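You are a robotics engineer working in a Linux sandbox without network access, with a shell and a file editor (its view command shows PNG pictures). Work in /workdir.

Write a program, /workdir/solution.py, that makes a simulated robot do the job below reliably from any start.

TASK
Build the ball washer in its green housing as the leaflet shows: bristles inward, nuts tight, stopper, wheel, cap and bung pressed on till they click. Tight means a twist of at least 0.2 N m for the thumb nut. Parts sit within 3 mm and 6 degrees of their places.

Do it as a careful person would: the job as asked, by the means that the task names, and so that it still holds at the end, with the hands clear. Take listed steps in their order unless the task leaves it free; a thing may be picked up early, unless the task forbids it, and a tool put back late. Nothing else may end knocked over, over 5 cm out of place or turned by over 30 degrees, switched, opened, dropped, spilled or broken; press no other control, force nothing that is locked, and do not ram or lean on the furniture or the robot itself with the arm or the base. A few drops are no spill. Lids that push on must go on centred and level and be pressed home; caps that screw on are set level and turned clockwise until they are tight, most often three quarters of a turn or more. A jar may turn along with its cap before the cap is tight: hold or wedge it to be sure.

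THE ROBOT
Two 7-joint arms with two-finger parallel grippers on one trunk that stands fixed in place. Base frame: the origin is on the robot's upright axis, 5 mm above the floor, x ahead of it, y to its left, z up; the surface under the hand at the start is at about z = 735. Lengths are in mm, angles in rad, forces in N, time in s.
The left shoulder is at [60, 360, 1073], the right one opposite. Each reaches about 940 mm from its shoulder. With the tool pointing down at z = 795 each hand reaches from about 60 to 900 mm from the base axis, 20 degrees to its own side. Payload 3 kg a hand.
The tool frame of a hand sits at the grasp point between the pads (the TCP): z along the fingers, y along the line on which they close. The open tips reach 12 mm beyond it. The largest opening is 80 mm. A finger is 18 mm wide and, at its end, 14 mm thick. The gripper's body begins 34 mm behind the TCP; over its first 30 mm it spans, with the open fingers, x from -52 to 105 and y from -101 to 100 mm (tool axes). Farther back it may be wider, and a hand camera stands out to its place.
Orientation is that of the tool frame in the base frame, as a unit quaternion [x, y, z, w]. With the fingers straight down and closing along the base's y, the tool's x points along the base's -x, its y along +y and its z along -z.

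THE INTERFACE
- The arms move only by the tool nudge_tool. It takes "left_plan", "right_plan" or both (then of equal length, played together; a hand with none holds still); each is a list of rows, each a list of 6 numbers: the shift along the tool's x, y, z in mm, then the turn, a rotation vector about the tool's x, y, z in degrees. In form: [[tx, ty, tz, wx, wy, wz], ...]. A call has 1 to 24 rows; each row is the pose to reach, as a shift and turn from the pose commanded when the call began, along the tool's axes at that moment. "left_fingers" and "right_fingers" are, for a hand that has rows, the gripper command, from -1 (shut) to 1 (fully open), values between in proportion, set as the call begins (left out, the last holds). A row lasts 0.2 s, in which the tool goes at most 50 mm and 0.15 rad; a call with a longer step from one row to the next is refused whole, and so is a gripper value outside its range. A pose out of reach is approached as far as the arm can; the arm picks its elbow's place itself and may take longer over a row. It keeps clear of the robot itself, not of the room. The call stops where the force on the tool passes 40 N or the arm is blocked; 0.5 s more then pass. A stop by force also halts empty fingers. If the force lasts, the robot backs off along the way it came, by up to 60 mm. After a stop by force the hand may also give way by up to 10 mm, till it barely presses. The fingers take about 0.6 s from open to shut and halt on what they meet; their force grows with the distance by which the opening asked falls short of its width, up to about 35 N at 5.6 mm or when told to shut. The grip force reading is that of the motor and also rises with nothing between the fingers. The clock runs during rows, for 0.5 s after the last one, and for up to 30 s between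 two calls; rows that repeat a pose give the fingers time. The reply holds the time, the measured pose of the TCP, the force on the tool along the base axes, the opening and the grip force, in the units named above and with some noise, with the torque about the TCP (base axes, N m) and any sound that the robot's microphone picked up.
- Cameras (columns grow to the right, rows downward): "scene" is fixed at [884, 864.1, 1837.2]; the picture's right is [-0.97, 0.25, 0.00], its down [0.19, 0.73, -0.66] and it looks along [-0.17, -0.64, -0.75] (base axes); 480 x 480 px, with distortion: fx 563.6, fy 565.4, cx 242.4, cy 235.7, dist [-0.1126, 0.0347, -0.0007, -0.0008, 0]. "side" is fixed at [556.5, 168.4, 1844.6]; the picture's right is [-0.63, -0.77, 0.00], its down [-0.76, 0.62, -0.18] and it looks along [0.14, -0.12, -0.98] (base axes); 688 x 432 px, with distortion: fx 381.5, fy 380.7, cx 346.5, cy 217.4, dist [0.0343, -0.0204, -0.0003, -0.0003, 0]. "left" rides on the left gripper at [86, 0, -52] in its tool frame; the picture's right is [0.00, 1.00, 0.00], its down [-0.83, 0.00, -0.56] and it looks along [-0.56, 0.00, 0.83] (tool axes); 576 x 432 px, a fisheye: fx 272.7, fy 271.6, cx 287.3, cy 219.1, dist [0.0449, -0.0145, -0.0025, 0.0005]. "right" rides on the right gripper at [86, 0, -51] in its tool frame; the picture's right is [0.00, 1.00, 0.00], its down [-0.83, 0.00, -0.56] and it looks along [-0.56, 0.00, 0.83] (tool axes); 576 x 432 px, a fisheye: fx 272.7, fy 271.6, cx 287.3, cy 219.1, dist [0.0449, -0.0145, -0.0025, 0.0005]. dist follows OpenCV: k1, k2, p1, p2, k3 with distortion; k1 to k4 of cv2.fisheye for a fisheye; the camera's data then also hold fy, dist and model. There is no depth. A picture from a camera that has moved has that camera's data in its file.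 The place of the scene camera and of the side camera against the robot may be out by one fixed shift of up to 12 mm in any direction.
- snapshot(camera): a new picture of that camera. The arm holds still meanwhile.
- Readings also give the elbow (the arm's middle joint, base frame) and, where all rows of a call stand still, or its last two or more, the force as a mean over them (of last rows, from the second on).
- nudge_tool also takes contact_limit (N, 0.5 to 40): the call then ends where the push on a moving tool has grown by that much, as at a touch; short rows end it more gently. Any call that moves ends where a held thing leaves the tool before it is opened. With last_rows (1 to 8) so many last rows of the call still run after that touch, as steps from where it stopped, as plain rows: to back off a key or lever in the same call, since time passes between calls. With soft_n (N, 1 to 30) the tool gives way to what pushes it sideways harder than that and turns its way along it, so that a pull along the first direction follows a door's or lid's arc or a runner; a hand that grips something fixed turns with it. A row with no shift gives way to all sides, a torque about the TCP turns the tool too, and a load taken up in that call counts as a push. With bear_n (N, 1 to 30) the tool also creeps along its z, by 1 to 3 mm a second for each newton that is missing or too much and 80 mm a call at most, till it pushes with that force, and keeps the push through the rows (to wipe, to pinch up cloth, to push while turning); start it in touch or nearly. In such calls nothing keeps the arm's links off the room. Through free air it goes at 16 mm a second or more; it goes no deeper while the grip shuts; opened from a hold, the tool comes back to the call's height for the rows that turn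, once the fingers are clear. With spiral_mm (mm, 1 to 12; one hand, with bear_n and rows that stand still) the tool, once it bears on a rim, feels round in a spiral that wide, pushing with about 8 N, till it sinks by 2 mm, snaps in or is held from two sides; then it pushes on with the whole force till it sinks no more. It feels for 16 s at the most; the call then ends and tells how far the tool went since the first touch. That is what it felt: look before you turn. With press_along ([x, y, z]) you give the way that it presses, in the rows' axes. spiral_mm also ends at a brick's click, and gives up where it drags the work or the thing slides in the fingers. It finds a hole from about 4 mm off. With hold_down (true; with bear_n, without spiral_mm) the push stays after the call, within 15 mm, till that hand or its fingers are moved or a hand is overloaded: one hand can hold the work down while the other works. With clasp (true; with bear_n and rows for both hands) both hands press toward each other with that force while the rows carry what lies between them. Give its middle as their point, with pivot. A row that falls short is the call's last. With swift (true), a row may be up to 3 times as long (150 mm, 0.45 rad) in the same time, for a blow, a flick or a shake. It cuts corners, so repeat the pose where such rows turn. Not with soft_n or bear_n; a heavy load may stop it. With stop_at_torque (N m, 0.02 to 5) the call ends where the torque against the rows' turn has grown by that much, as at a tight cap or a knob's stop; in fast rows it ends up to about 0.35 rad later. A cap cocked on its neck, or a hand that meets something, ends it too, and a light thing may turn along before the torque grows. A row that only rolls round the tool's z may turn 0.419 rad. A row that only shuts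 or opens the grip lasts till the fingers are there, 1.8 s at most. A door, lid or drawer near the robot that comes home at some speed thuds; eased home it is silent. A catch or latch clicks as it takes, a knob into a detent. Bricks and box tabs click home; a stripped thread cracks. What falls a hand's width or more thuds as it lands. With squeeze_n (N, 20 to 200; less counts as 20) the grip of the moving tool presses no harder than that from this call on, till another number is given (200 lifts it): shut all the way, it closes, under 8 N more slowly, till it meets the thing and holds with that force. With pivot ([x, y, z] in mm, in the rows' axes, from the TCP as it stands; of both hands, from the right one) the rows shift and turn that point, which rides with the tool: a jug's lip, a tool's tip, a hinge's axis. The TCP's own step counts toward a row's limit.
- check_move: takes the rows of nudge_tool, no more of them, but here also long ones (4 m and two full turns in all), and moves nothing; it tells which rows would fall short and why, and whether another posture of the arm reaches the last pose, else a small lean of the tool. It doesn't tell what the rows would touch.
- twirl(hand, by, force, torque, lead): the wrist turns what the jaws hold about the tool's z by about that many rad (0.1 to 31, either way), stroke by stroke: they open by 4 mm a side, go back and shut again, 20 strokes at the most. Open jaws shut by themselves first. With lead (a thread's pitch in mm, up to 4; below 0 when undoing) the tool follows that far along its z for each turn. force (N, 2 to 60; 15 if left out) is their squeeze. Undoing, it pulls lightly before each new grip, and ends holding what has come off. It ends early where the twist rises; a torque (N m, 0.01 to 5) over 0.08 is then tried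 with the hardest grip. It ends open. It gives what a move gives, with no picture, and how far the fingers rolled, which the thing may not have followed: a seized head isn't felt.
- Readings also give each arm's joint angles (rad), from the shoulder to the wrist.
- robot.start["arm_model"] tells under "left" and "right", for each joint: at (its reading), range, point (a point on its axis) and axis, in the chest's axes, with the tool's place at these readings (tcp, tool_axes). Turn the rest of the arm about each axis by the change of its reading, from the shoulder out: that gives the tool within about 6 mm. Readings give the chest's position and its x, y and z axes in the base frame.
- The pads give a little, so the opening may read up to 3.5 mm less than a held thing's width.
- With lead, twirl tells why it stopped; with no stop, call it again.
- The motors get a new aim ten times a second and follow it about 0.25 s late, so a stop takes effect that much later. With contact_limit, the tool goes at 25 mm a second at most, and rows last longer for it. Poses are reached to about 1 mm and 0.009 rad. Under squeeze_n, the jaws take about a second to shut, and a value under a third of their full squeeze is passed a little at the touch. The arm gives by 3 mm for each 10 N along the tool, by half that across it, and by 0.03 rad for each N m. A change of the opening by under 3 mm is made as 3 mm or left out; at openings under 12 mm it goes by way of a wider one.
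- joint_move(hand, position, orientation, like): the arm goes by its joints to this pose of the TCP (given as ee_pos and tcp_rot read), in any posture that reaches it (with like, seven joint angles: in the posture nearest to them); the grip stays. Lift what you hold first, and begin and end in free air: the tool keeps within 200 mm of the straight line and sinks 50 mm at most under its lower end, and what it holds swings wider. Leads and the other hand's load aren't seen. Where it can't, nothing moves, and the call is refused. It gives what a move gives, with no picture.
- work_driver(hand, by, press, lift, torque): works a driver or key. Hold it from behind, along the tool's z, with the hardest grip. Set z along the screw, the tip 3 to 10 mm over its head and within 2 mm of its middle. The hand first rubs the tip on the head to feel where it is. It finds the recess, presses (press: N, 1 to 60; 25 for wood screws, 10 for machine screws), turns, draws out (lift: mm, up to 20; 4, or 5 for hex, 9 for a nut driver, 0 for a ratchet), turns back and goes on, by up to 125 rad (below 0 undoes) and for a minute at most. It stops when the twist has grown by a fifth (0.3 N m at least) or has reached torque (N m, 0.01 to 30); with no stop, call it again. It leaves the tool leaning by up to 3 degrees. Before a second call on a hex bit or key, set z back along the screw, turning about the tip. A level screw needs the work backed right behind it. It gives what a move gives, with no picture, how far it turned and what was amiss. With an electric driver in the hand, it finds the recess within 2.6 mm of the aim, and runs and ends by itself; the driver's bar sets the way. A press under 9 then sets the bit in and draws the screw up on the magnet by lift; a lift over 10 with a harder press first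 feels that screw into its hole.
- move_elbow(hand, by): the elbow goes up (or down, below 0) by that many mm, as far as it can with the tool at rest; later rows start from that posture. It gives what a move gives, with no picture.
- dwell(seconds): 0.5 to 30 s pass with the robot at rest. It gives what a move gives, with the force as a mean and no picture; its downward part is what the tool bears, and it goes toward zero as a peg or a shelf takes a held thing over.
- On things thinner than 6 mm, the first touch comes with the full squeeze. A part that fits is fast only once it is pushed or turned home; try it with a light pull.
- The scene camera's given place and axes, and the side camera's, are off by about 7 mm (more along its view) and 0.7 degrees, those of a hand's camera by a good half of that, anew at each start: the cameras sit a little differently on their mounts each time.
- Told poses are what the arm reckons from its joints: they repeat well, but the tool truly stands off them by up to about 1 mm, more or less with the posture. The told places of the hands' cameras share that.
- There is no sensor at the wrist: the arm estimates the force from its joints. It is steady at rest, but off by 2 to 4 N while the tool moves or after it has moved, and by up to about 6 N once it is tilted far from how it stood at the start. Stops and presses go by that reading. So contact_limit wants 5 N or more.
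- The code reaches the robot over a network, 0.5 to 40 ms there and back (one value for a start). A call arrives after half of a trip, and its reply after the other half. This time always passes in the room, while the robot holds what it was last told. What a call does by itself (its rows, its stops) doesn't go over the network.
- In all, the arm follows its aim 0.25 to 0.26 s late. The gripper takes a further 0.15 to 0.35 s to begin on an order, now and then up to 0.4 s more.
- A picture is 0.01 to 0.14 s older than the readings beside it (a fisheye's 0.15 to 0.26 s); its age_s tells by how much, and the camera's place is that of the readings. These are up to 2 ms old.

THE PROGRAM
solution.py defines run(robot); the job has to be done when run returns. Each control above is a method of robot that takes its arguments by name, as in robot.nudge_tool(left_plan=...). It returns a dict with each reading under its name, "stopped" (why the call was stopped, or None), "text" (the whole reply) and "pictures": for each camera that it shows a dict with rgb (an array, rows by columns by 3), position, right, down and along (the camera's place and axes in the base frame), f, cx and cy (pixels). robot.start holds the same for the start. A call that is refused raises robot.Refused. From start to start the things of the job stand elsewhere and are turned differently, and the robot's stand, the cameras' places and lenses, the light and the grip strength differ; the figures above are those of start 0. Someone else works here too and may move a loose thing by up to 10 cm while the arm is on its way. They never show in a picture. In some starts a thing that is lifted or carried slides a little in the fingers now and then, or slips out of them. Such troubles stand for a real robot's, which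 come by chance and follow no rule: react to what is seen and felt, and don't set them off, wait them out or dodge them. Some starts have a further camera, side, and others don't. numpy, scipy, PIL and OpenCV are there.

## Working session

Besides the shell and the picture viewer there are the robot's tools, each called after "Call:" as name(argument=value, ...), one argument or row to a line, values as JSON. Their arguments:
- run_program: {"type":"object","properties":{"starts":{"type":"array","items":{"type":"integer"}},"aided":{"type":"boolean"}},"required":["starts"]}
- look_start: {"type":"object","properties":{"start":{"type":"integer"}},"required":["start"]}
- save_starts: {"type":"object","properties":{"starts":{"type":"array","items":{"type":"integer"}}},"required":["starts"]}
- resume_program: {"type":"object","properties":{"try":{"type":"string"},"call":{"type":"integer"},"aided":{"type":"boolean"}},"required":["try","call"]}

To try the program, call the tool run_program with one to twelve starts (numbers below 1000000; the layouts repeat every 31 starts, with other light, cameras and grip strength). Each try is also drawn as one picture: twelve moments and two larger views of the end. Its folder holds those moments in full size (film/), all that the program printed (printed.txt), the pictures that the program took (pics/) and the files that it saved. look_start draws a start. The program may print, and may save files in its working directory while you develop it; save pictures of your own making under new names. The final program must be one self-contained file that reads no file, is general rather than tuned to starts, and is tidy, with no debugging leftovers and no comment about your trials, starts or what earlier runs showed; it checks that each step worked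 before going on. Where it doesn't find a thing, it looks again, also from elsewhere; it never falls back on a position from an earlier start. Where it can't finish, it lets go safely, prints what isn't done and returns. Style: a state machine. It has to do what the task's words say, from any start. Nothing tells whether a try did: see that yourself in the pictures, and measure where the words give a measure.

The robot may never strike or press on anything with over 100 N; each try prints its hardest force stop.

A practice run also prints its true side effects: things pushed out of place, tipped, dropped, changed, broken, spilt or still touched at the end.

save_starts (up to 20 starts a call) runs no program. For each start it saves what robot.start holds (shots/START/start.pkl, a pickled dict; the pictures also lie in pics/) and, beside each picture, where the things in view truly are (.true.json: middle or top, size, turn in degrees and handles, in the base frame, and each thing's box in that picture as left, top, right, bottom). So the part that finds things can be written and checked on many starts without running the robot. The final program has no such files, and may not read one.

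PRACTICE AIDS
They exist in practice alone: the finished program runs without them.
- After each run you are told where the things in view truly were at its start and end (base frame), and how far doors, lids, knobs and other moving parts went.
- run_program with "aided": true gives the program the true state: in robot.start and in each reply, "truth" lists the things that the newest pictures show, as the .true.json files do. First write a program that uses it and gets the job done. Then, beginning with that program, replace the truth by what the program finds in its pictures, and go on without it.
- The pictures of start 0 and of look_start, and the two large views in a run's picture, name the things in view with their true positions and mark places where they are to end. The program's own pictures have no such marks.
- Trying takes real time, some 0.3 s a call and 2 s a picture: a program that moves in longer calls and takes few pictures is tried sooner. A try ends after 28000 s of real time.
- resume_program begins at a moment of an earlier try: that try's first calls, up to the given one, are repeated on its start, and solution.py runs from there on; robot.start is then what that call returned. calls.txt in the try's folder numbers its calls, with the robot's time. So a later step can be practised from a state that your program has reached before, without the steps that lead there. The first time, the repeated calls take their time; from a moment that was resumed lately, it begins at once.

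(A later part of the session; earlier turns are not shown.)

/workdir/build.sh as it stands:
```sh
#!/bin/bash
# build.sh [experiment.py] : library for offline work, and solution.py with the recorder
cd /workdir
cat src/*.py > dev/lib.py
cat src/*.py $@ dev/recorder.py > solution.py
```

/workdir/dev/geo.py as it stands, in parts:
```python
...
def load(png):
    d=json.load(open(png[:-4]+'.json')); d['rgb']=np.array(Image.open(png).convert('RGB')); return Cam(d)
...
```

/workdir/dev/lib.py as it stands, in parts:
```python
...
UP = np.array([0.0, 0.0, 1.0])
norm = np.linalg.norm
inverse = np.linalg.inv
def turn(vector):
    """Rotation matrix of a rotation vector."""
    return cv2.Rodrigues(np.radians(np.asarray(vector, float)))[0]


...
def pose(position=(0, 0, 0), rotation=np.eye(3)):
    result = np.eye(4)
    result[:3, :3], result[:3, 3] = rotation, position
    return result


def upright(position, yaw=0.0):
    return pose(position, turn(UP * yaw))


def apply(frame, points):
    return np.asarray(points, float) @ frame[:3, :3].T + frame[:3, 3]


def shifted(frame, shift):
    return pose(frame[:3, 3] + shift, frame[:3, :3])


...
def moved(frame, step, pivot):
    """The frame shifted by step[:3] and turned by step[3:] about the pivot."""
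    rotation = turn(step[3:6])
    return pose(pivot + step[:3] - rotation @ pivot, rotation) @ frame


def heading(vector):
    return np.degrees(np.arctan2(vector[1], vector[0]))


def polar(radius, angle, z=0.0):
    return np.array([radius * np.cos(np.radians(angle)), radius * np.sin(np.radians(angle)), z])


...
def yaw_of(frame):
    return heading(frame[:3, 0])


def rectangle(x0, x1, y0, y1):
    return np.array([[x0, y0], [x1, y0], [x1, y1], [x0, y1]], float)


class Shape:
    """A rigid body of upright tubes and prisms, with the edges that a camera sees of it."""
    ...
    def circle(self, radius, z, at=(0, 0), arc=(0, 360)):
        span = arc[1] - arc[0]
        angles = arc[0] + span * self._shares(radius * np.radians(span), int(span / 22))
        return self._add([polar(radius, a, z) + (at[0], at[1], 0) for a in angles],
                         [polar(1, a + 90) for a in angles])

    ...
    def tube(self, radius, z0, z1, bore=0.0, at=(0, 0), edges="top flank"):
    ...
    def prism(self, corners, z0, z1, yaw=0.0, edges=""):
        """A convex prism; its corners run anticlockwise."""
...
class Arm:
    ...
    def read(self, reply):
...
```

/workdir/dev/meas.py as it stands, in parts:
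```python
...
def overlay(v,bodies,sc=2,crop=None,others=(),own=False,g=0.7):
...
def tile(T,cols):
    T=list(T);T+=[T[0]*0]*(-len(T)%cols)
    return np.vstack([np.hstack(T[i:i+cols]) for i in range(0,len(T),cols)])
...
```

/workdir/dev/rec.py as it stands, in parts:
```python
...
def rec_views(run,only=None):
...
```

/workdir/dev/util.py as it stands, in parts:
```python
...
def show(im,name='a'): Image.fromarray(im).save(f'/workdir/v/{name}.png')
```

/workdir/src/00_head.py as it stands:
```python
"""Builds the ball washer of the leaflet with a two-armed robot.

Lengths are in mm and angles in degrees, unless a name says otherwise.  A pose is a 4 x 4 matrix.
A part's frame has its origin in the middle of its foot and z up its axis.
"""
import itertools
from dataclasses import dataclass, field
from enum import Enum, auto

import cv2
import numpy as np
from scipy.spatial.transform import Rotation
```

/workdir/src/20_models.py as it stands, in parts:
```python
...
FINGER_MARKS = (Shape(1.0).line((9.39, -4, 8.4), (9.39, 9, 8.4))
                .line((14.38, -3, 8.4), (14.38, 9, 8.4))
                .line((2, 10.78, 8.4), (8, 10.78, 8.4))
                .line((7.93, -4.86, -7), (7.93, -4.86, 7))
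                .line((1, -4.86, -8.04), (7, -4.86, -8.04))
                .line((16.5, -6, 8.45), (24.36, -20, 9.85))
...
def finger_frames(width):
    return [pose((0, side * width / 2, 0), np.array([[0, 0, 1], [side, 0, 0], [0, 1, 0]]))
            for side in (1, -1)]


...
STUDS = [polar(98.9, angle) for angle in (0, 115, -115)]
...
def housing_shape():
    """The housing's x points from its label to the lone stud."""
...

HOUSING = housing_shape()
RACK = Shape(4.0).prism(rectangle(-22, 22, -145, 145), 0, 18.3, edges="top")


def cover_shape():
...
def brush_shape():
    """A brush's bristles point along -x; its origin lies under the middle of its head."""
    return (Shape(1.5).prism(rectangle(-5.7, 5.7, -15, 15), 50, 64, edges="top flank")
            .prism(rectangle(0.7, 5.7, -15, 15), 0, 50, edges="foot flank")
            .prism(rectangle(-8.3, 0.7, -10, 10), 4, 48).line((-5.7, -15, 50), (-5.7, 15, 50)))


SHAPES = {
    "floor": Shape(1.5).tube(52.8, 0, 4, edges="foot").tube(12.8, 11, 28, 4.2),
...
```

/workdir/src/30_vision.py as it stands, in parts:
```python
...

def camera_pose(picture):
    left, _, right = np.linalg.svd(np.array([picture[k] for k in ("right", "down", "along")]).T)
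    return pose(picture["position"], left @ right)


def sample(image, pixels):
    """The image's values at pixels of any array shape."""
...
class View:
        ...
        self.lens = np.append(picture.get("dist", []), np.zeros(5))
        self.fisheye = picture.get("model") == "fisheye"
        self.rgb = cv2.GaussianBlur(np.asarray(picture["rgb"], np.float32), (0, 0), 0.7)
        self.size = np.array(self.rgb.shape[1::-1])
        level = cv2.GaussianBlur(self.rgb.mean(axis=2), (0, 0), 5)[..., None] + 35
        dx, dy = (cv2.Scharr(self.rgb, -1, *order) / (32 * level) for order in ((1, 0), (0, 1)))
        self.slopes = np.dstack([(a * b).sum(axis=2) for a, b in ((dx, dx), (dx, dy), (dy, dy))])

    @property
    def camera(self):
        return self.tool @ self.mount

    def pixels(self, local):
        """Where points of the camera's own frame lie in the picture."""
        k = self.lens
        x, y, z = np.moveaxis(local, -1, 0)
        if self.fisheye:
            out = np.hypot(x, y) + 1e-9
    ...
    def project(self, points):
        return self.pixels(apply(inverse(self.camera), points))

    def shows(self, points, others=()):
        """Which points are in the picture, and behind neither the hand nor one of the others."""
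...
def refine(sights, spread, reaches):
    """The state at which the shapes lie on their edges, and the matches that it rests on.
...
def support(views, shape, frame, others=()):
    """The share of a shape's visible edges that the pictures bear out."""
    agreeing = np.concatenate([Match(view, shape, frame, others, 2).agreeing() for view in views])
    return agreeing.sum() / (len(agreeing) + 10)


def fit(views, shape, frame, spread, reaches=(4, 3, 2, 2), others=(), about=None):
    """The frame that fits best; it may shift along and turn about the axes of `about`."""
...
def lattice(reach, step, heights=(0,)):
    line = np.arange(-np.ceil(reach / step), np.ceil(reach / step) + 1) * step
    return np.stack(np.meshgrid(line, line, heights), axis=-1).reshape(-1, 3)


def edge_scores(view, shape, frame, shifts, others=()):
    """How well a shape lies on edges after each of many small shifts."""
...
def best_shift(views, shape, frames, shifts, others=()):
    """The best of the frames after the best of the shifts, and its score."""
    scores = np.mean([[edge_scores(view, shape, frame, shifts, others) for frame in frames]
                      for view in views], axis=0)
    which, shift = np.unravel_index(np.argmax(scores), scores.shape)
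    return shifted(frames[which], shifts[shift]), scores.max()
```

```bash
cd /workdir && python - <<'E'
s=open('src/20_models.py').read()
s=s[:s.index('SHAPES = {')]
s=s.replace('''RACK = Shape(4.0).prism(rectangle(-22, 22, -145, 145), 0, 18.3, edges="top")
''','''RACK = Shape(10.0).prism(rectangle(-23.5, 21, -145, 145), 0, 18.3, edges="top")
TRAY = Shape(10.0).prism(rectangle(-24, 76, -72, 72), 0, 18.3, edges="top")     # about the cap
''')
s+='''def spots(radius, z, count=8):
    return np.array([polar(radius, angle, z) for angle in np.arange(count) * 360 / count])


# Colours are bounds on the logarithms of brightness, red / green and green / blue, each taken
# against the wood of the table in the same picture.
GREEN = [((-9, -9, -0.32), (0, -0.38, 9))]
BLUE = [((-9, -9, -9), (9, -0.25, -0.55))]
RED = [((-9, 0.3, -9), (9, 9, 0.25))]
ORANGE = [((-9, 0.22, 0.2), (9, 9, 9))]
YELLOW = [((-9, -0.3, 0.25), (9, 0.27, 9))]
BRASS = YELLOW + [((0.4, -9, -9), (9, 9, 9))]
WHITE = [((0.05, -0.45, -0.6), (9, -0.07, -0.1))]
GREY = [((-0.5, -0.45, -0.6), (9, -0.07, -0.13))]
BLACK = [((-9, -0.38, -0.6), (-0.22, 0.05, -0.02))]
WOOD = [((-0.5, -0.15, -0.2), (0.4, 0.2, 0.25))]


@dataclass(eq=False)
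class Kind:
    """What a kind of thing looks like, and how it is taken and put in."""
    name: str
    shape: Shape
    colour: list
    inside: np.ndarray              # points that show its colour
    outside: np.ndarray             # points beside it that don't
    yaws: tuple = (0,)              # turns to try; a round thing has just one
    stands: float = 0.0             # height of its foot over the table, where it is laid out
    grips: list = field(default_factory=list)
    entry: float = 0.0              # height over its seat at which it first meets its mate
    drop: float = 0.0               # how far it may slide down by itself, once it is guided
    clicks: bool = False

    @property
    def round(self):
        return len(self.yaws) == 1


@dataclass
class Grip:
    width: float
    lowest: float                   # the fingertips stay above this height of the part
    aside: float = 0.0              # from the part's axis to the grip, along the line of closing
    facings: tuple = None           # headings of the camera in the part's frame, if not free
    margin: float = 12.0            # how much wider than the part the fingers open


def brush_kind(name, colour):
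    inside = np.array([(x, y, 64) for x in (-2, 2) for y in (-11, -4, 4, 11)])
    outside = np.array([(x, y, 64) for x, y in ((0, -22), (0, 22), (-14, 0), (14, 0), (-40, 0), (40, 0))])
    return Kind(name, brush_shape(), colour, inside, outside, tuple(range(-36, 37, 6)), stands=5,
                grips=[Grip(11.4, 51, facings=(90, 270), margin=8),
                       Grip(30, 51, facings=(0, 180), margin=3.5)], entry=54, drop=14)


LEAFLET_FACE = pose((0, 0, 0), turn((0, 28.2, 0)))
LEAFLET_SHEET = Shape(20.0).prism(rectangle(0, 60, -215, 215), -10, 310, edges="top flank")
LEAFLET = Kind("leaflet", LEAFLET_SHEET, WHITE,
               apply(LEAFLET_FACE, [(0, y, z) for y in range(-200, 201, 50) for z in (6, 16)]),
               np.array([(-8, y, 0) for y in range(-200, 201, 50)] + [(5, -230, 0), (5, 230, 0)]),
               tuple(range(-45, 46, 3)))
BODY = Kind("housing", HOUSING, GREEN, np.vstack([spots(112, 8, 12), spots(150, 8)[1::2]]),
            np.array([(x, y, 0) for x in (-132, 0, 128) for y in (-130, 0, 130) if x or y]),
            tuple(range(-42, 43, 3)))
FLOOR_BRUSH = Kind("floor brush", Shape(1.5).tube(52.8, 0, 4, edges="foot").tube(12.8, 11, 28, 4.2),
                   BLUE, np.vstack([spots(8.5, 28), spots(52, 3, 4)]), spots(66, 0),
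                   grips=[Grip(25.6, 15)], entry=50, drop=22)
STIFF_BRUSH, SOFT_BRUSH = brush_kind("stiff brush", RED), brush_kind("soft brush", WHITE)
RING = Kind("seal ring", Shape(3.0).tube(86.6, 0, 8.5, 78.5, edges="top foot").circle(78.5, 0),
            RED, spots(82.5, 6, 16), spots(62, 0),
            grips=[Grip(8.1, 3, side * 82.5, margin=8) for side in (1, -1)], entry=15, drop=14)
ROTOR = Kind("rotor brush", Shape(1.5).tube(18, 0, 33.3, edges="top").tube(5, 33.3, 86, edges="flank")
             .circle(3.4, 88), YELLOW, spots(12, 33), spots(40, 0), grips=[Grip(10, 58)], entry=23, drop=3)
COVER = Kind("cover", cover_shape(), WHITE, np.vstack([spots(79, 25.5, 12), np.array(STUDS) * 1.07 + UP * 25.5]),
             np.array([(-50, -12, 25.5), (-50, 12, 25.5), (0, 0, 42)] + [polar(97, a, 25.5) for a in (57, 180, -57)]),
             tuple(range(-60, 61, 5)), grips=[Grip(34, 27.5)], entry=19, drop=2)
NUT = Kind("thumb nut", Shape(1.5).tube(13, 4, 13.3, 3.25, edges="top foot flank").tube(7, 0, 4, edges="flank"),
           BRASS, spots(8.5, 13), spots(24, 6), grips=[Grip(26, 2)], entry=14)
STOPPER = Kind("stopper", Shape(1.5).tube(26, 6, 8.6, edges="top").tube(11, 8.6, 25).tube(21.5, 0, 6, edges="foot"),
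               BLUE, spots(19, 8.6), spots(37, 4), grips=[Grip(22, 11)], entry=6, clicks=True)
BUSH = Kind("bearing bush", Shape(1.5).tube(13.7, 17.5, 27.5, 5.2, edges="top foot flank").tube(8.8, 0, 17.5, edges="flank"),
            GREY, spots(9.5, 27.5), spots(22, 20), stands=5, grips=[Grip(27.4, 18)], entry=40, drop=3)
WHEEL = Kind("wheel", Shape(1.5).tube(29.5, 15, 29.5, 6.5, edges="top foot flank").tube(11.7, 0, 15, edges="flank"),
             BLACK, spots(22, 29.5), spots(42, 25), grips=[Grip(59, 14)], entry=12, clicks=True)
GROOVE_BRUSH = Kind("groove brush", Shape(1.5).tube(7.9, 0, 37, edges="flank").tube(10.4, 57, 71, edges="flank").circle(6.9, 77.5),
                    WOOD, spots(4, 76), spots(0, 0, 0), stands=5, grips=[Grip(20.8, 55)], entry=27, drop=8)
POST = Kind("towel post", Shape(1.5).tube(4.8, 0, 30, edges="flank").tube(6.8, 30, 85, edges="flank").tube(12, 92, 94.6, edges="top").circle(6, 100),
            GREY, spots(7, 97), spots(20, 97), stands=5, grips=[Grip(13.6, 64)], entry=31, drop=8)
BUNG = Kind("bung", Shape(1.5).tube(6, 0, 14, edges="flank").tube(11.4, 14, 17, edges="top foot").tube(7.8, 17, 33.4),
            ORANGE, spots(4.5, 31), spots(22, 17), stands=5, grips=[Grip(15.6, 20)], entry=14, clicks=True)
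CAP = Kind("cap", Shape(1.5).tube(5.5, 0, 13.7, edges="flank").tube(13, 13.7, 22.5, edges="top foot flank").tube(9, 22.5, 25.5, edges=""),
           RED, spots(8.5, 23), spots(21, 18), stands=5, grips=[Grip(26, 15)], entry=14, clicks=True)

'''
open('src/20_models.py','w').write(s)
s=open('src/30_vision.py').read()
s=s.replace('''    @property
    def camera(self):''','''    @cached_property
    def hues(self):
        red, green, blue = np.moveaxis(np.log(self.rgb + 8), -1, 0)
        hues = np.dstack([(red + green + blue) / 3, red - green, green - blue])
        wood = cv2.inRange(hues, (3.8, 0.1, 0.24), (9.0, 0.55, 0.8)) > 0
        return hues - (np.median(hues[wood], axis=0) if wood.mean() > 0.03 else np.float32(USUAL_WOOD))

    def mask(self, colour):
        masks = [cv2.inRange(self.hues, np.float32(low), np.float32(high)) for low, high in colour]
        return cv2.blur(np.float32(np.max(masks, axis=0) / 255), (3, 3))

    @property
    def camera(self):''')
s=s.replace('''def camera_pose(picture):''','''USUAL_WOOD = (4.8, 0.3, 0.41)


def camera_pose(picture):''')
s+='''

def colour_guesses(views, kind, middle, reach, count):
    """The places about a middle at which the views show most of a kind's colour."""
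    size = norm(kind.inside[:, :2], axis=1).max()
    places = middle + lattice(reach, 4 if size < 90 else 8)
    yaws = kind.yaws if size > 20 else (0,)
    total, weight = np.zeros((len(yaws), len(places))), np.full(len(places), 0.2)
    for view in views:
        mask, tops = view.mask(kind.colour), places + kind.inside.mean(axis=0)
        shown = view.shows(tops)
        nearness = np.minimum(1, (300 / norm(tops[shown] - view.camera[:3, 3], axis=1)) ** 3)
        weight[shown] += nearness
        for row, yaw in zip(total, yaws):
            for points, worth in ((kind.inside, 1.0), (kind.outside, -0.8)):
                pixels = view.project(places[shown, None] + apply(upright(0, yaw), points))
                row[shown] += worth * nearness * sample(mask, pixels).mean(axis=1)
    scores, guesses = total.max(axis=0) / weight, []
    while len(guesses) < count and scores.max() > 0.2:
        best = np.argmax(scores)
        guesses.append((upright(places[best], yaws[np.argmax(total[:, best])]), scores[best]))
        scores[norm(places - places[best], axis=1) < 14 + size / 2] = 0
    return guesses


def nearest_views(views, point, count=3):
    showing = [view for view in views if view.shows(point[None])[0]]
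    return sorted(showing, key=lambda view: norm(view.camera[:3, 3] - point))[:count]


def pin_down(views, kind, guess, others=(), reach=8.0, turns=(0,)):
    """The frame of an upright thing that stands near a guess, and its support."""
    frames = [guess @ upright(0, angle) for angle in turns]
    frame, _ = best_shift(views, kind.shape, frames, lattice(reach, 1.3), others)
    frame = fit(views, kind.shape, frame, (3, 3, 0.1, 0, 0, 0 if kind.round else 3), others=others)
    return frame, support(views, kind.shape, frame, others)


def find(views, kind, middle, reach, others=(), count=1):
    """The frames of the things of a kind that stand within a reach of a middle, the surest first."""
    turns = (0,) if kind.round else (-6, -4, -2, 0, 2, 4, 6) if kind is COVER else kind.yaws
    found = []
    for guess, colour in colour_guesses(views, kind, middle, reach, count + 3):
        near = nearest_views(views, apply(guess, kind.inside.mean(axis=0)))
        frame, share = pin_down(near, kind, guess, others, turns=turns)
        found.append((share + 0.5 * colour, share, frame))
    found.sort(key=lambda entry: -entry[0])
    find.last = found
    frames = []
    for score, share, frame in found:
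        if share > 0.4 and score > 0.7 and all(norm((frame - other)[:3, 3]) > 20 for other in frames):
            frames.append(frame)
    return frames[:count]


def finger_sights(views):
    return [(view, FINGER_MARKS, view.tool @ frame, ())
            for view in views for frame in finger_frames(view.width)]


def calibrate(views, guess):
    """The camera's true mount and the housing's frame, from views of it and of the own fingers."""
    shifts = lattice(13, 1.0, np.arange(-13, 13.1))
    scores = sum(edge_scores(view, shape, frame, -shifts @ view.tool[:3, :3].T)
                 for view, shape, frame, _ in finger_sights(views[:3]))
    mount = shifted(views[0].mount, shifts[np.argmax(scores)])

    def sights(state):
        for view in views:
            view.mount = moved(mount, state[6:], np.zeros(3))
        frame = moved(rough, state[:6], rough[:3, 3])
        return [(view, HOUSING, frame, ()) for view in views] + finger_sights(views)

    rough = guess
    sights(np.zeros(12))
    rough, _ = best_shift(views[-1:], HOUSING, [guess @ upright(0, a) for a in np.arange(-6, 7, 1.5)],
                          lattice(14, 2.0, np.arange(-30, 31, 5)))
    housing = sights(refine(sights, (9, 9, 9, 0.01, 0.01, 3, 2, 2, 2, 0.8, 0.8, 0.8),
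                            (9, 8, 6, 5, 4, 3, 2, 2)))[0][2]
    return views[0].mount, housing

'''
open('src/30_vision.py','w').write(s)
s=open('src/00_head.py').read()
s=s.replace("from enum import Enum, auto\n","from enum import Enum, auto\nfrom functools import cached_property\n")
open('src/00_head.py','w').write(s)
E
./build.sh exp/survey.py; cd dev; cat > t_find.py <<'E'
from rec import *
import time
C=pickle.load(open('cal_all2.pkl','rb'));W={}
KS=[(FLOOR_BRUSH,1),(STIFF_BRUSH,3),(SOFT_BRUSH,3),(RING,1),(ROTOR,1),(COVER,1),(NUT,3),(STOPPER,1),(BUSH,1),(WHEEL,1),(POST,1),(BUNG,1),(CAP,1)]
T=[]
for run in sorted({r for r,h in C}):
    V=rec_views(run);t=time.time();out=run[-7:]
    for h,idx in(('right',(2,3,4)),('left',(12,13,14))):
        U=[V[i] for i in idx]
        g,sc=colour_guesses(V[:1],BODY,np.array([760,0,735.]),320,1)[0]
        g,sc=colour_guesses(U[-1:],BODY,g[:3,3],50,1)[0]
        m,H=calibrate(U,g)
        out+=f" {sc:.2f} {(g-C[run,h][0])[:2,3].round()} {(H-C[run,h][0])[:3,3].round(1)} {(m-C[run,h][1])[:3,3].round(1)} {support(U,HOUSING,H):.2f}"
        for v in V:
            if v.hand==h: v.mount=m
    print(out,round(time.time()-t,1))
    U=[V[i] for i in(1,4,7,8,9,10,11,14,17,18,19)];out='   ';W[run]=dict(H=H,parts=[])
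    hold=[(Shape().tube(900,0,18),H)]
    for k,n in KS:
        F=find(U,k,H[:3,3]+UP*k.stands,580,hold if k.stands else(),n);W[run]['parts']+=[(k.name,f) for f in F]
        out+=f" {k.name[:5]}{'' if len(F)==n else '!!'} {find.last[n-1][0]:.2f}/{find.last[n][0] if len(find.last)>n else 0:.2f}"
    L,sc=colour_guesses([V[i] for i in(2,4,8,14,18)],LEAFLET,apply(H,(260,0,0)),220,1)[0];W[run]['L']=L
    print(out,round(sc,2),(inverse(H)@L)[:2,3].round(),round(yaw_of(L)),round(time.time()-t,1))
    K={k.name:k for k,n in KS}
    B=[(K[n].shape,f) for n,f in W[run]['parts']]+[(LEAFLET_SHEET,L@LEAFLET_FACE)]
    P=dict(W[run]['parts']);B.append((TRAY,upright(P['cap'][:3,3]-UP*5,heading((P['bung']-P['bearing bush'])[:3,3])-90)))
    if len(T)<4: T+=[overlay(V[i],B,1.3) for i in(8,17)]
pickle.dump(W,open('worlds.pkl','wb'));show(tile(T,2))
E
python t_find.py
```

```text
_start0 0.61 [-3. 18.] [ 0.1 -0.2 -0.2] [-0.1 -0.  -0.1] 0.80 0.66 [-3.  2.] [ 0.  -0.1  0.3] [ 0.1 -0.1  0. ] 0.81 2.3
    floor 1.10/0.53 stiff 0.85/0.55 soft  0.91/0.57 seal  1.40/0.00 rotor 1.20/0.41 cover 1.35/0.32 thumb 1.03/0.67 stopp 1.34/0.64 beari 1.09/0.58 wheel 1.07/0.44 towel 1.07/0.67 bung 0.92/0.40 cap 1.32/0.64 0.58 [238.  62.] 0 15.3
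start30 0.74 [-8.  2.] [ 0.  -0.2 -0.1] [-0.1 -0.2 -0. ] 0.75 0.65 [-7. -7.] [ 0.1 -0.1  0.1] [ 0.  -0.4  0.1] 0.73 2.1
    floor 1.04/0.43 stiff 0.88/0.52 soft  0.95/0.47 seal  1.15/0.00 rotor 1.21/0.49 cover 1.21/0.42 thumb 0.92/0.59 stopp 1.13/0.65 beari 1.01/0.56 wheel 1.02/0.48 towel 0.95/0.75 bung 0.97/0.00 cap 1.23/0.65 0.77 [213. -93.] -18 14.8
start12 0.60 [ 1. 17.] [ 0.  -0.2  0.4] [ 0.2 -0.  -0.1] 0.82 0.63 [-15.  27.] [-10.4  10.8 -25. ] [-0.2  3.3 -0. ] 0.19 2.3
    floor!! 0.59/0.44 stiff!! 0.66/0.65 soft !! 0.58/0.56 seal !! 0.52/0.00 rotor!! 0.75/0.55 cover!! 0.44/0.43 thumb!! 0.49/0.47 stopp!! 0.49/0.48 beari!! 0.65/0.53 wheel!! 0.53/0.50 towel!! 0.57/0.46 bung!! 0.51/0.39 cap!! 0.40/0.37 0.47 [299. 142.] -12 16.4Traceback (most recent call last):
  File "/workdir/dev/t_find.py", line 26, in <module>
    P=dict(W[run]['parts']);B.append((TRAY,upright(P['cap'][:3,3]-UP*5,heading((P['bung']-P['bearing bush'])[:3,3])-90)))
                                                   ~^^^^^^^
KeyError: 'cap'
```

View /workdir/v/a.png

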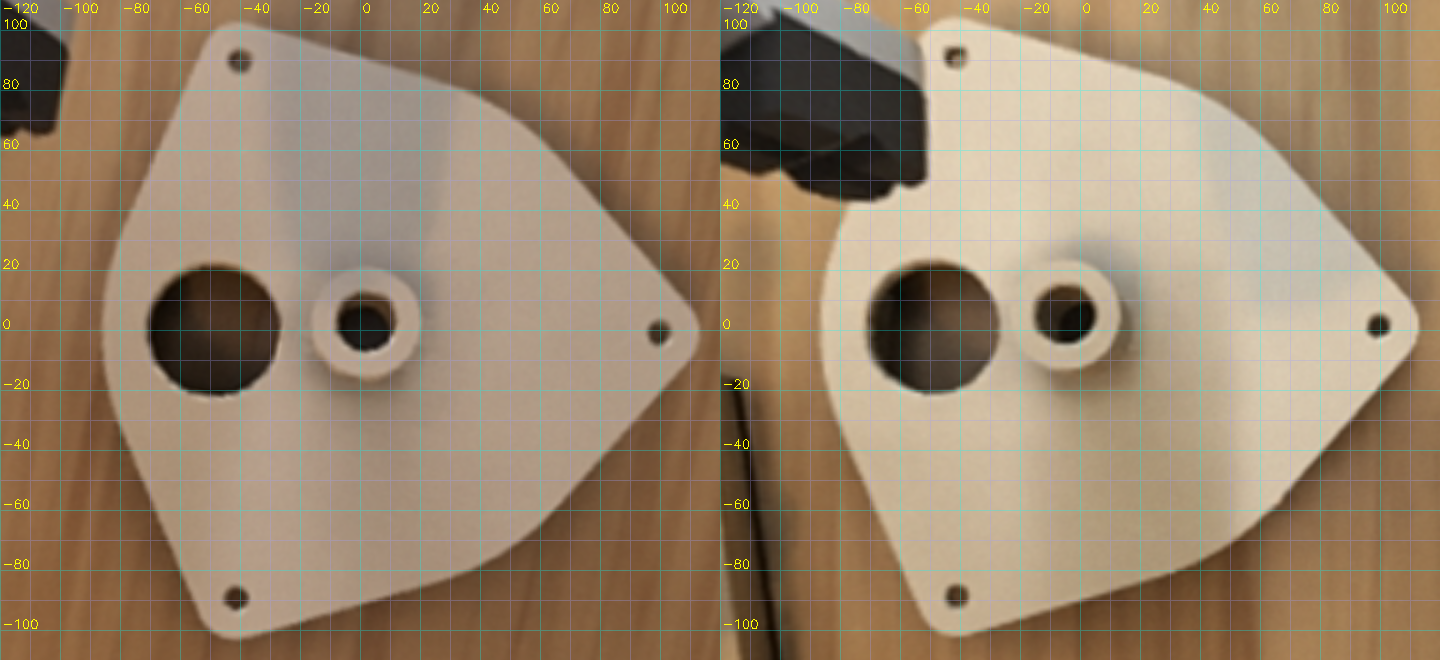

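```bash
cd /workdir && python - <<'E'
s=open('src/20_models.py').read()
s=s.replace('''np.vstack([spots(112, 8, 12), spots(150, 8)[1::2]]),
            np.array([(x, y, 0) for x in (-132, 0, 128) for y in (-130, 0, 130) if x or y]),''','''SQUARE * 113 + (-3, 0, 8), SQUARE * 133 + (-3, 0, 0),''')
s=s.replace('''LEAFLET_FACE =''','''SQUARE = np.array([apply(upright(0, yaw), (1, y, 0)) for yaw in range(0, 360, 90)
                   for y in (-0.85, -0.4, 0.4, 0.85)])
LEAFLET_FACE =''')
s=s.replace('''HOUSING = housing_shape()
''','''HOUSING = housing_shape()
RIM = Shape(14.0).circle(73.67, 65.3).circle(77.57, 64.05)
''')
open('src/20_models.py','w').write(s)
s=open('src/30_vision.py').read()
a=s.index('    rough, _ = best_shift(views[-1:]');b=s.index('    housing = sights(')
s=s[:a]+'''    rough, _ = best_shift(views, RIM, [guess], lattice(40, 2.5, np.arange(-40, 41, 4)))
    rough, _ = best_shift(views, HOUSING, [upright(rough[:3, 3], yaw) for yaw in BODY.yaws],
                          lattice(1.5, 1.5))
'''+s[b:]
s=s.replace("(9, 8, 6, 5, 4, 3, 2, 2)","(7, 6, 5, 4, 3, 2, 2)")
open('src/30_vision.py','w').write(s)
E
./build.sh exp/survey.py; cd dev; python t_find.py
```

```text
_start0 0.62 [-3. -6.] [ 0.1 -0.2 -0.2] [-0.1 -0.  -0.1] 0.80 0.67 [5. 2.] [ 0.  -0.1  0.3] [ 0.1 -0.1  0. ] 0.81 3.9
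    floor 1.10/0.53 stiff 0.85/0.55 soft  0.91/0.57 seal  1.40/0.00 rotor 1.20/0.41 cover 1.35/0.32 thumb 1.03/0.67 stopp 1.34/0.64 beari 1.09/0.58 wheel 1.07/0.44 towel 1.07/0.67 bung 0.92/0.40 cap 1.32/0.64 0.58 [238.  62.] 0 17.5
start30 0.68 [-8.  2.] [ 0.  -0.2 -0.1] [-0.1 -0.2 -0. ] 0.75 0.62 [ 1. -7.] [ 0.1 -0.1  0.1] [ 0.  -0.4  0.1] 0.73 3.8
    floor 1.04/0.43 stiff 0.88/0.52 soft  0.95/0.47 seal  1.15/0.00 rotor 1.21/0.49 cover 1.21/0.42 thumb 0.92/0.59 stopp 1.13/0.63 beari 1.01/0.56 wheel 1.02/0.48 towel 0.95/0.75 bung 0.97/0.00 cap 1.23/0.65 0.77 [213. -93.] -18 16.4
start12 0.52 [-7. 17.] [ 0.  -0.2  0.4] [ 0.2 -0.  -0.1] 0.82 0.51 [ 1. 11.] [ 0.1 -0.2 -0.2] [-0.1 -0.4  0.1] 0.78 3.8
    floor 1.08/0.43 stiff 1.03/0.56 soft  1.11/0.65 seal  1.36/0.00 rotor 1.27/1.06 cover 1.21/0.39 thumb 0.80/0.67 stopp 1.22/0.65 beari 0.98/0.49 wheel 1.15/0.45 towel 1.12/0.58 bung 1.15/0.28 cap 1.20/0.70 0.62 [251.  88.] -9 16.4
start16 0.66 [4. 8.] [-0.  0.  0.] [-0.  -0.1 -0. ] 0.81 0.53 [ 5. -0.] [-0.  -0.2 -0.1] [-0.   0.1  0.1] 0.81 3.7
    floor 1.10/0.50 stiff 0.94/0.52 soft  0.99/0.61 seal  1.34/0.00 rotor 1.30/0.47 cover 1.34/0.33 thumb 1.17/0.59 stopp 1.30/0.66 beari 1.12/0.50 wheel 1.14/0.43 towel!! 0.72/0.53 bung 0.97/0.29 cap 1.35/0.71 0.59 [262.  58.] -18 16.9
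start18 0.68 [-3. -1.] [ 0.1 -0.2  0.1] [ 0.  -0.1 -0.1] 0.76 0.70 [-10.  -2.] [-0.1 -0.1  0.5] [0. 0. 0.] 0.74 3.5
    floor 1.04/0.45 stiff 0.94/0.54 soft !! 0.81/0.62 seal  1.27/0.00 rotor 1.01/0.44 cover 1.38/0.51 thumb 1.03/0.64 stopp 1.31/0.65 beari 0.89/0.67 wheel 1.04/0.58 towel 1.08/0.50 bung 0.88/0.59 cap 0.98/0.63 0.75 [203. -12.] -3 15.4
start21 0.62 [-5.  3.] [-0.  -0.1 -0. ] [ 0.1 -0.1  0. ] 0.79 0.62 [4. 3.] [ 0.  -0.1 -0.2] [ 0.1 -0.1  0.1] 0.79 3.8
    floor 1.12/0.50 stiff 1.08/0.56 soft  1.10/0.62 seal  1.43/0.00 rotor 1.23/0.47 cover 1.34/0.40 thumb 1.02/0.67 stopp 1.28/0.60 beari 1.05/0.50 wheel 1.09/0.43 towel 1.14/0.72 bung 0.95/0.74 cap 1.31/0.66 0.7 [ 171. -117.] -3 16.6
start23 0.68 [-2.  7.] [-0.1 -0.2  0.2] [ 0.  -0.3 -0. ] 0.81 0.67 [-2. -1.] [-0.  -0.1  0.7] [ 0.1  0.  -0. ] 0.80 3.6
    floor 1.08/0.51 stiff 0.80/0.51 soft  0.89/0.71 seal  1.26/0.00 rotor 1.09/0.43 cover 1.35/0.42 thumb 1.00/0.69 stopp 1.28/0.60 beari 1.14/0.52 wheel 1.07/0.46 towel 1.11/0.62 bung 1.06/0.40 cap 1.30/0.75 0.66 [ 206. -134.] -12 16.5
_start4 0.67 [-2. -5.] [-0.  -0.2  0.4] [ 0.1 -0.3 -0.1] 0.78 0.66 [-1. 12.] [ 0.  -0.1  0.1] [ 0.  0. -0.] 0.77 3.7
    floor 1.08/0.51 stiff 1.09/0.44 soft  1.13/0.52 seal  1.32/0.00 rotor 1.18/0.56 cover 1.36/0.39 thumb 1.19/0.60 stopp 1.30/0.63 beari 1.06/0.59 wheel 1.21/0.42 towel 1.04/0.45 bung 1.02/0.00 cap 1.30/0.73 0.73 [171. -40.] -15 16.1
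_start7 0.57 [-9.  6.] [ 0.  -0.1 -0.2] [ 0.1 -0.1  0.1] 0.77 0.65 [-9. -2.] [-0.  0. -0.] [-0.  0.  0.] 0.80 3.6
    floor 1.14/0.45 stiff 0.93/0.69 soft  1.08/0.60 seal  1.37/0.00 rotor 1.30/0.43 cover 1.34/0.37 thumb 1.18/0.61 stopp 1.20/0.65 beari 0.90/0.52 wheel 1.11/0.59 towel 1.14/0.51 bung 0.85/0.00 cap 1.09/0.65 0.54 [ 258. -138.] 9 16.7
_start8 0.76 [-3. -2.] [ 0.  -0.2 -0.1] [ 0. -0. -0.] 0.80 0.54 [-11.  -2.] [ 0.  -0.1  0.4] [ 0.1 -0.1  0.1] 0.79 3.7
    floor 1.12/0.48 stiff 0.91/0.68 soft  1.02/0.72 seal  1.40/0.00 rotor 1.26/1.02 cover 1.37/0.33 thumb 1.01/0.62 stopp 1.31/0.63 beari!! 0.50/0.50 wheel 1.09/0.63 towel 1.20/0.55 bung 1.03/0.84 cap 1.23/0.68 0.62 [222.  70.] 21 16.5Traceback (most recent call last):
  File "/workdir/dev/t_find.py", line 26, in <module>
    P=dict(W[run]['parts']);B.append((TRAY,upright(P['cap'][:3,3]-UP*5,heading((P['bung']-P['bearing bush'])[:3,3])-90)))
                                                                                          ~^^^^^^^^^^^^^^^^
KeyError: 'bearing bush'
```

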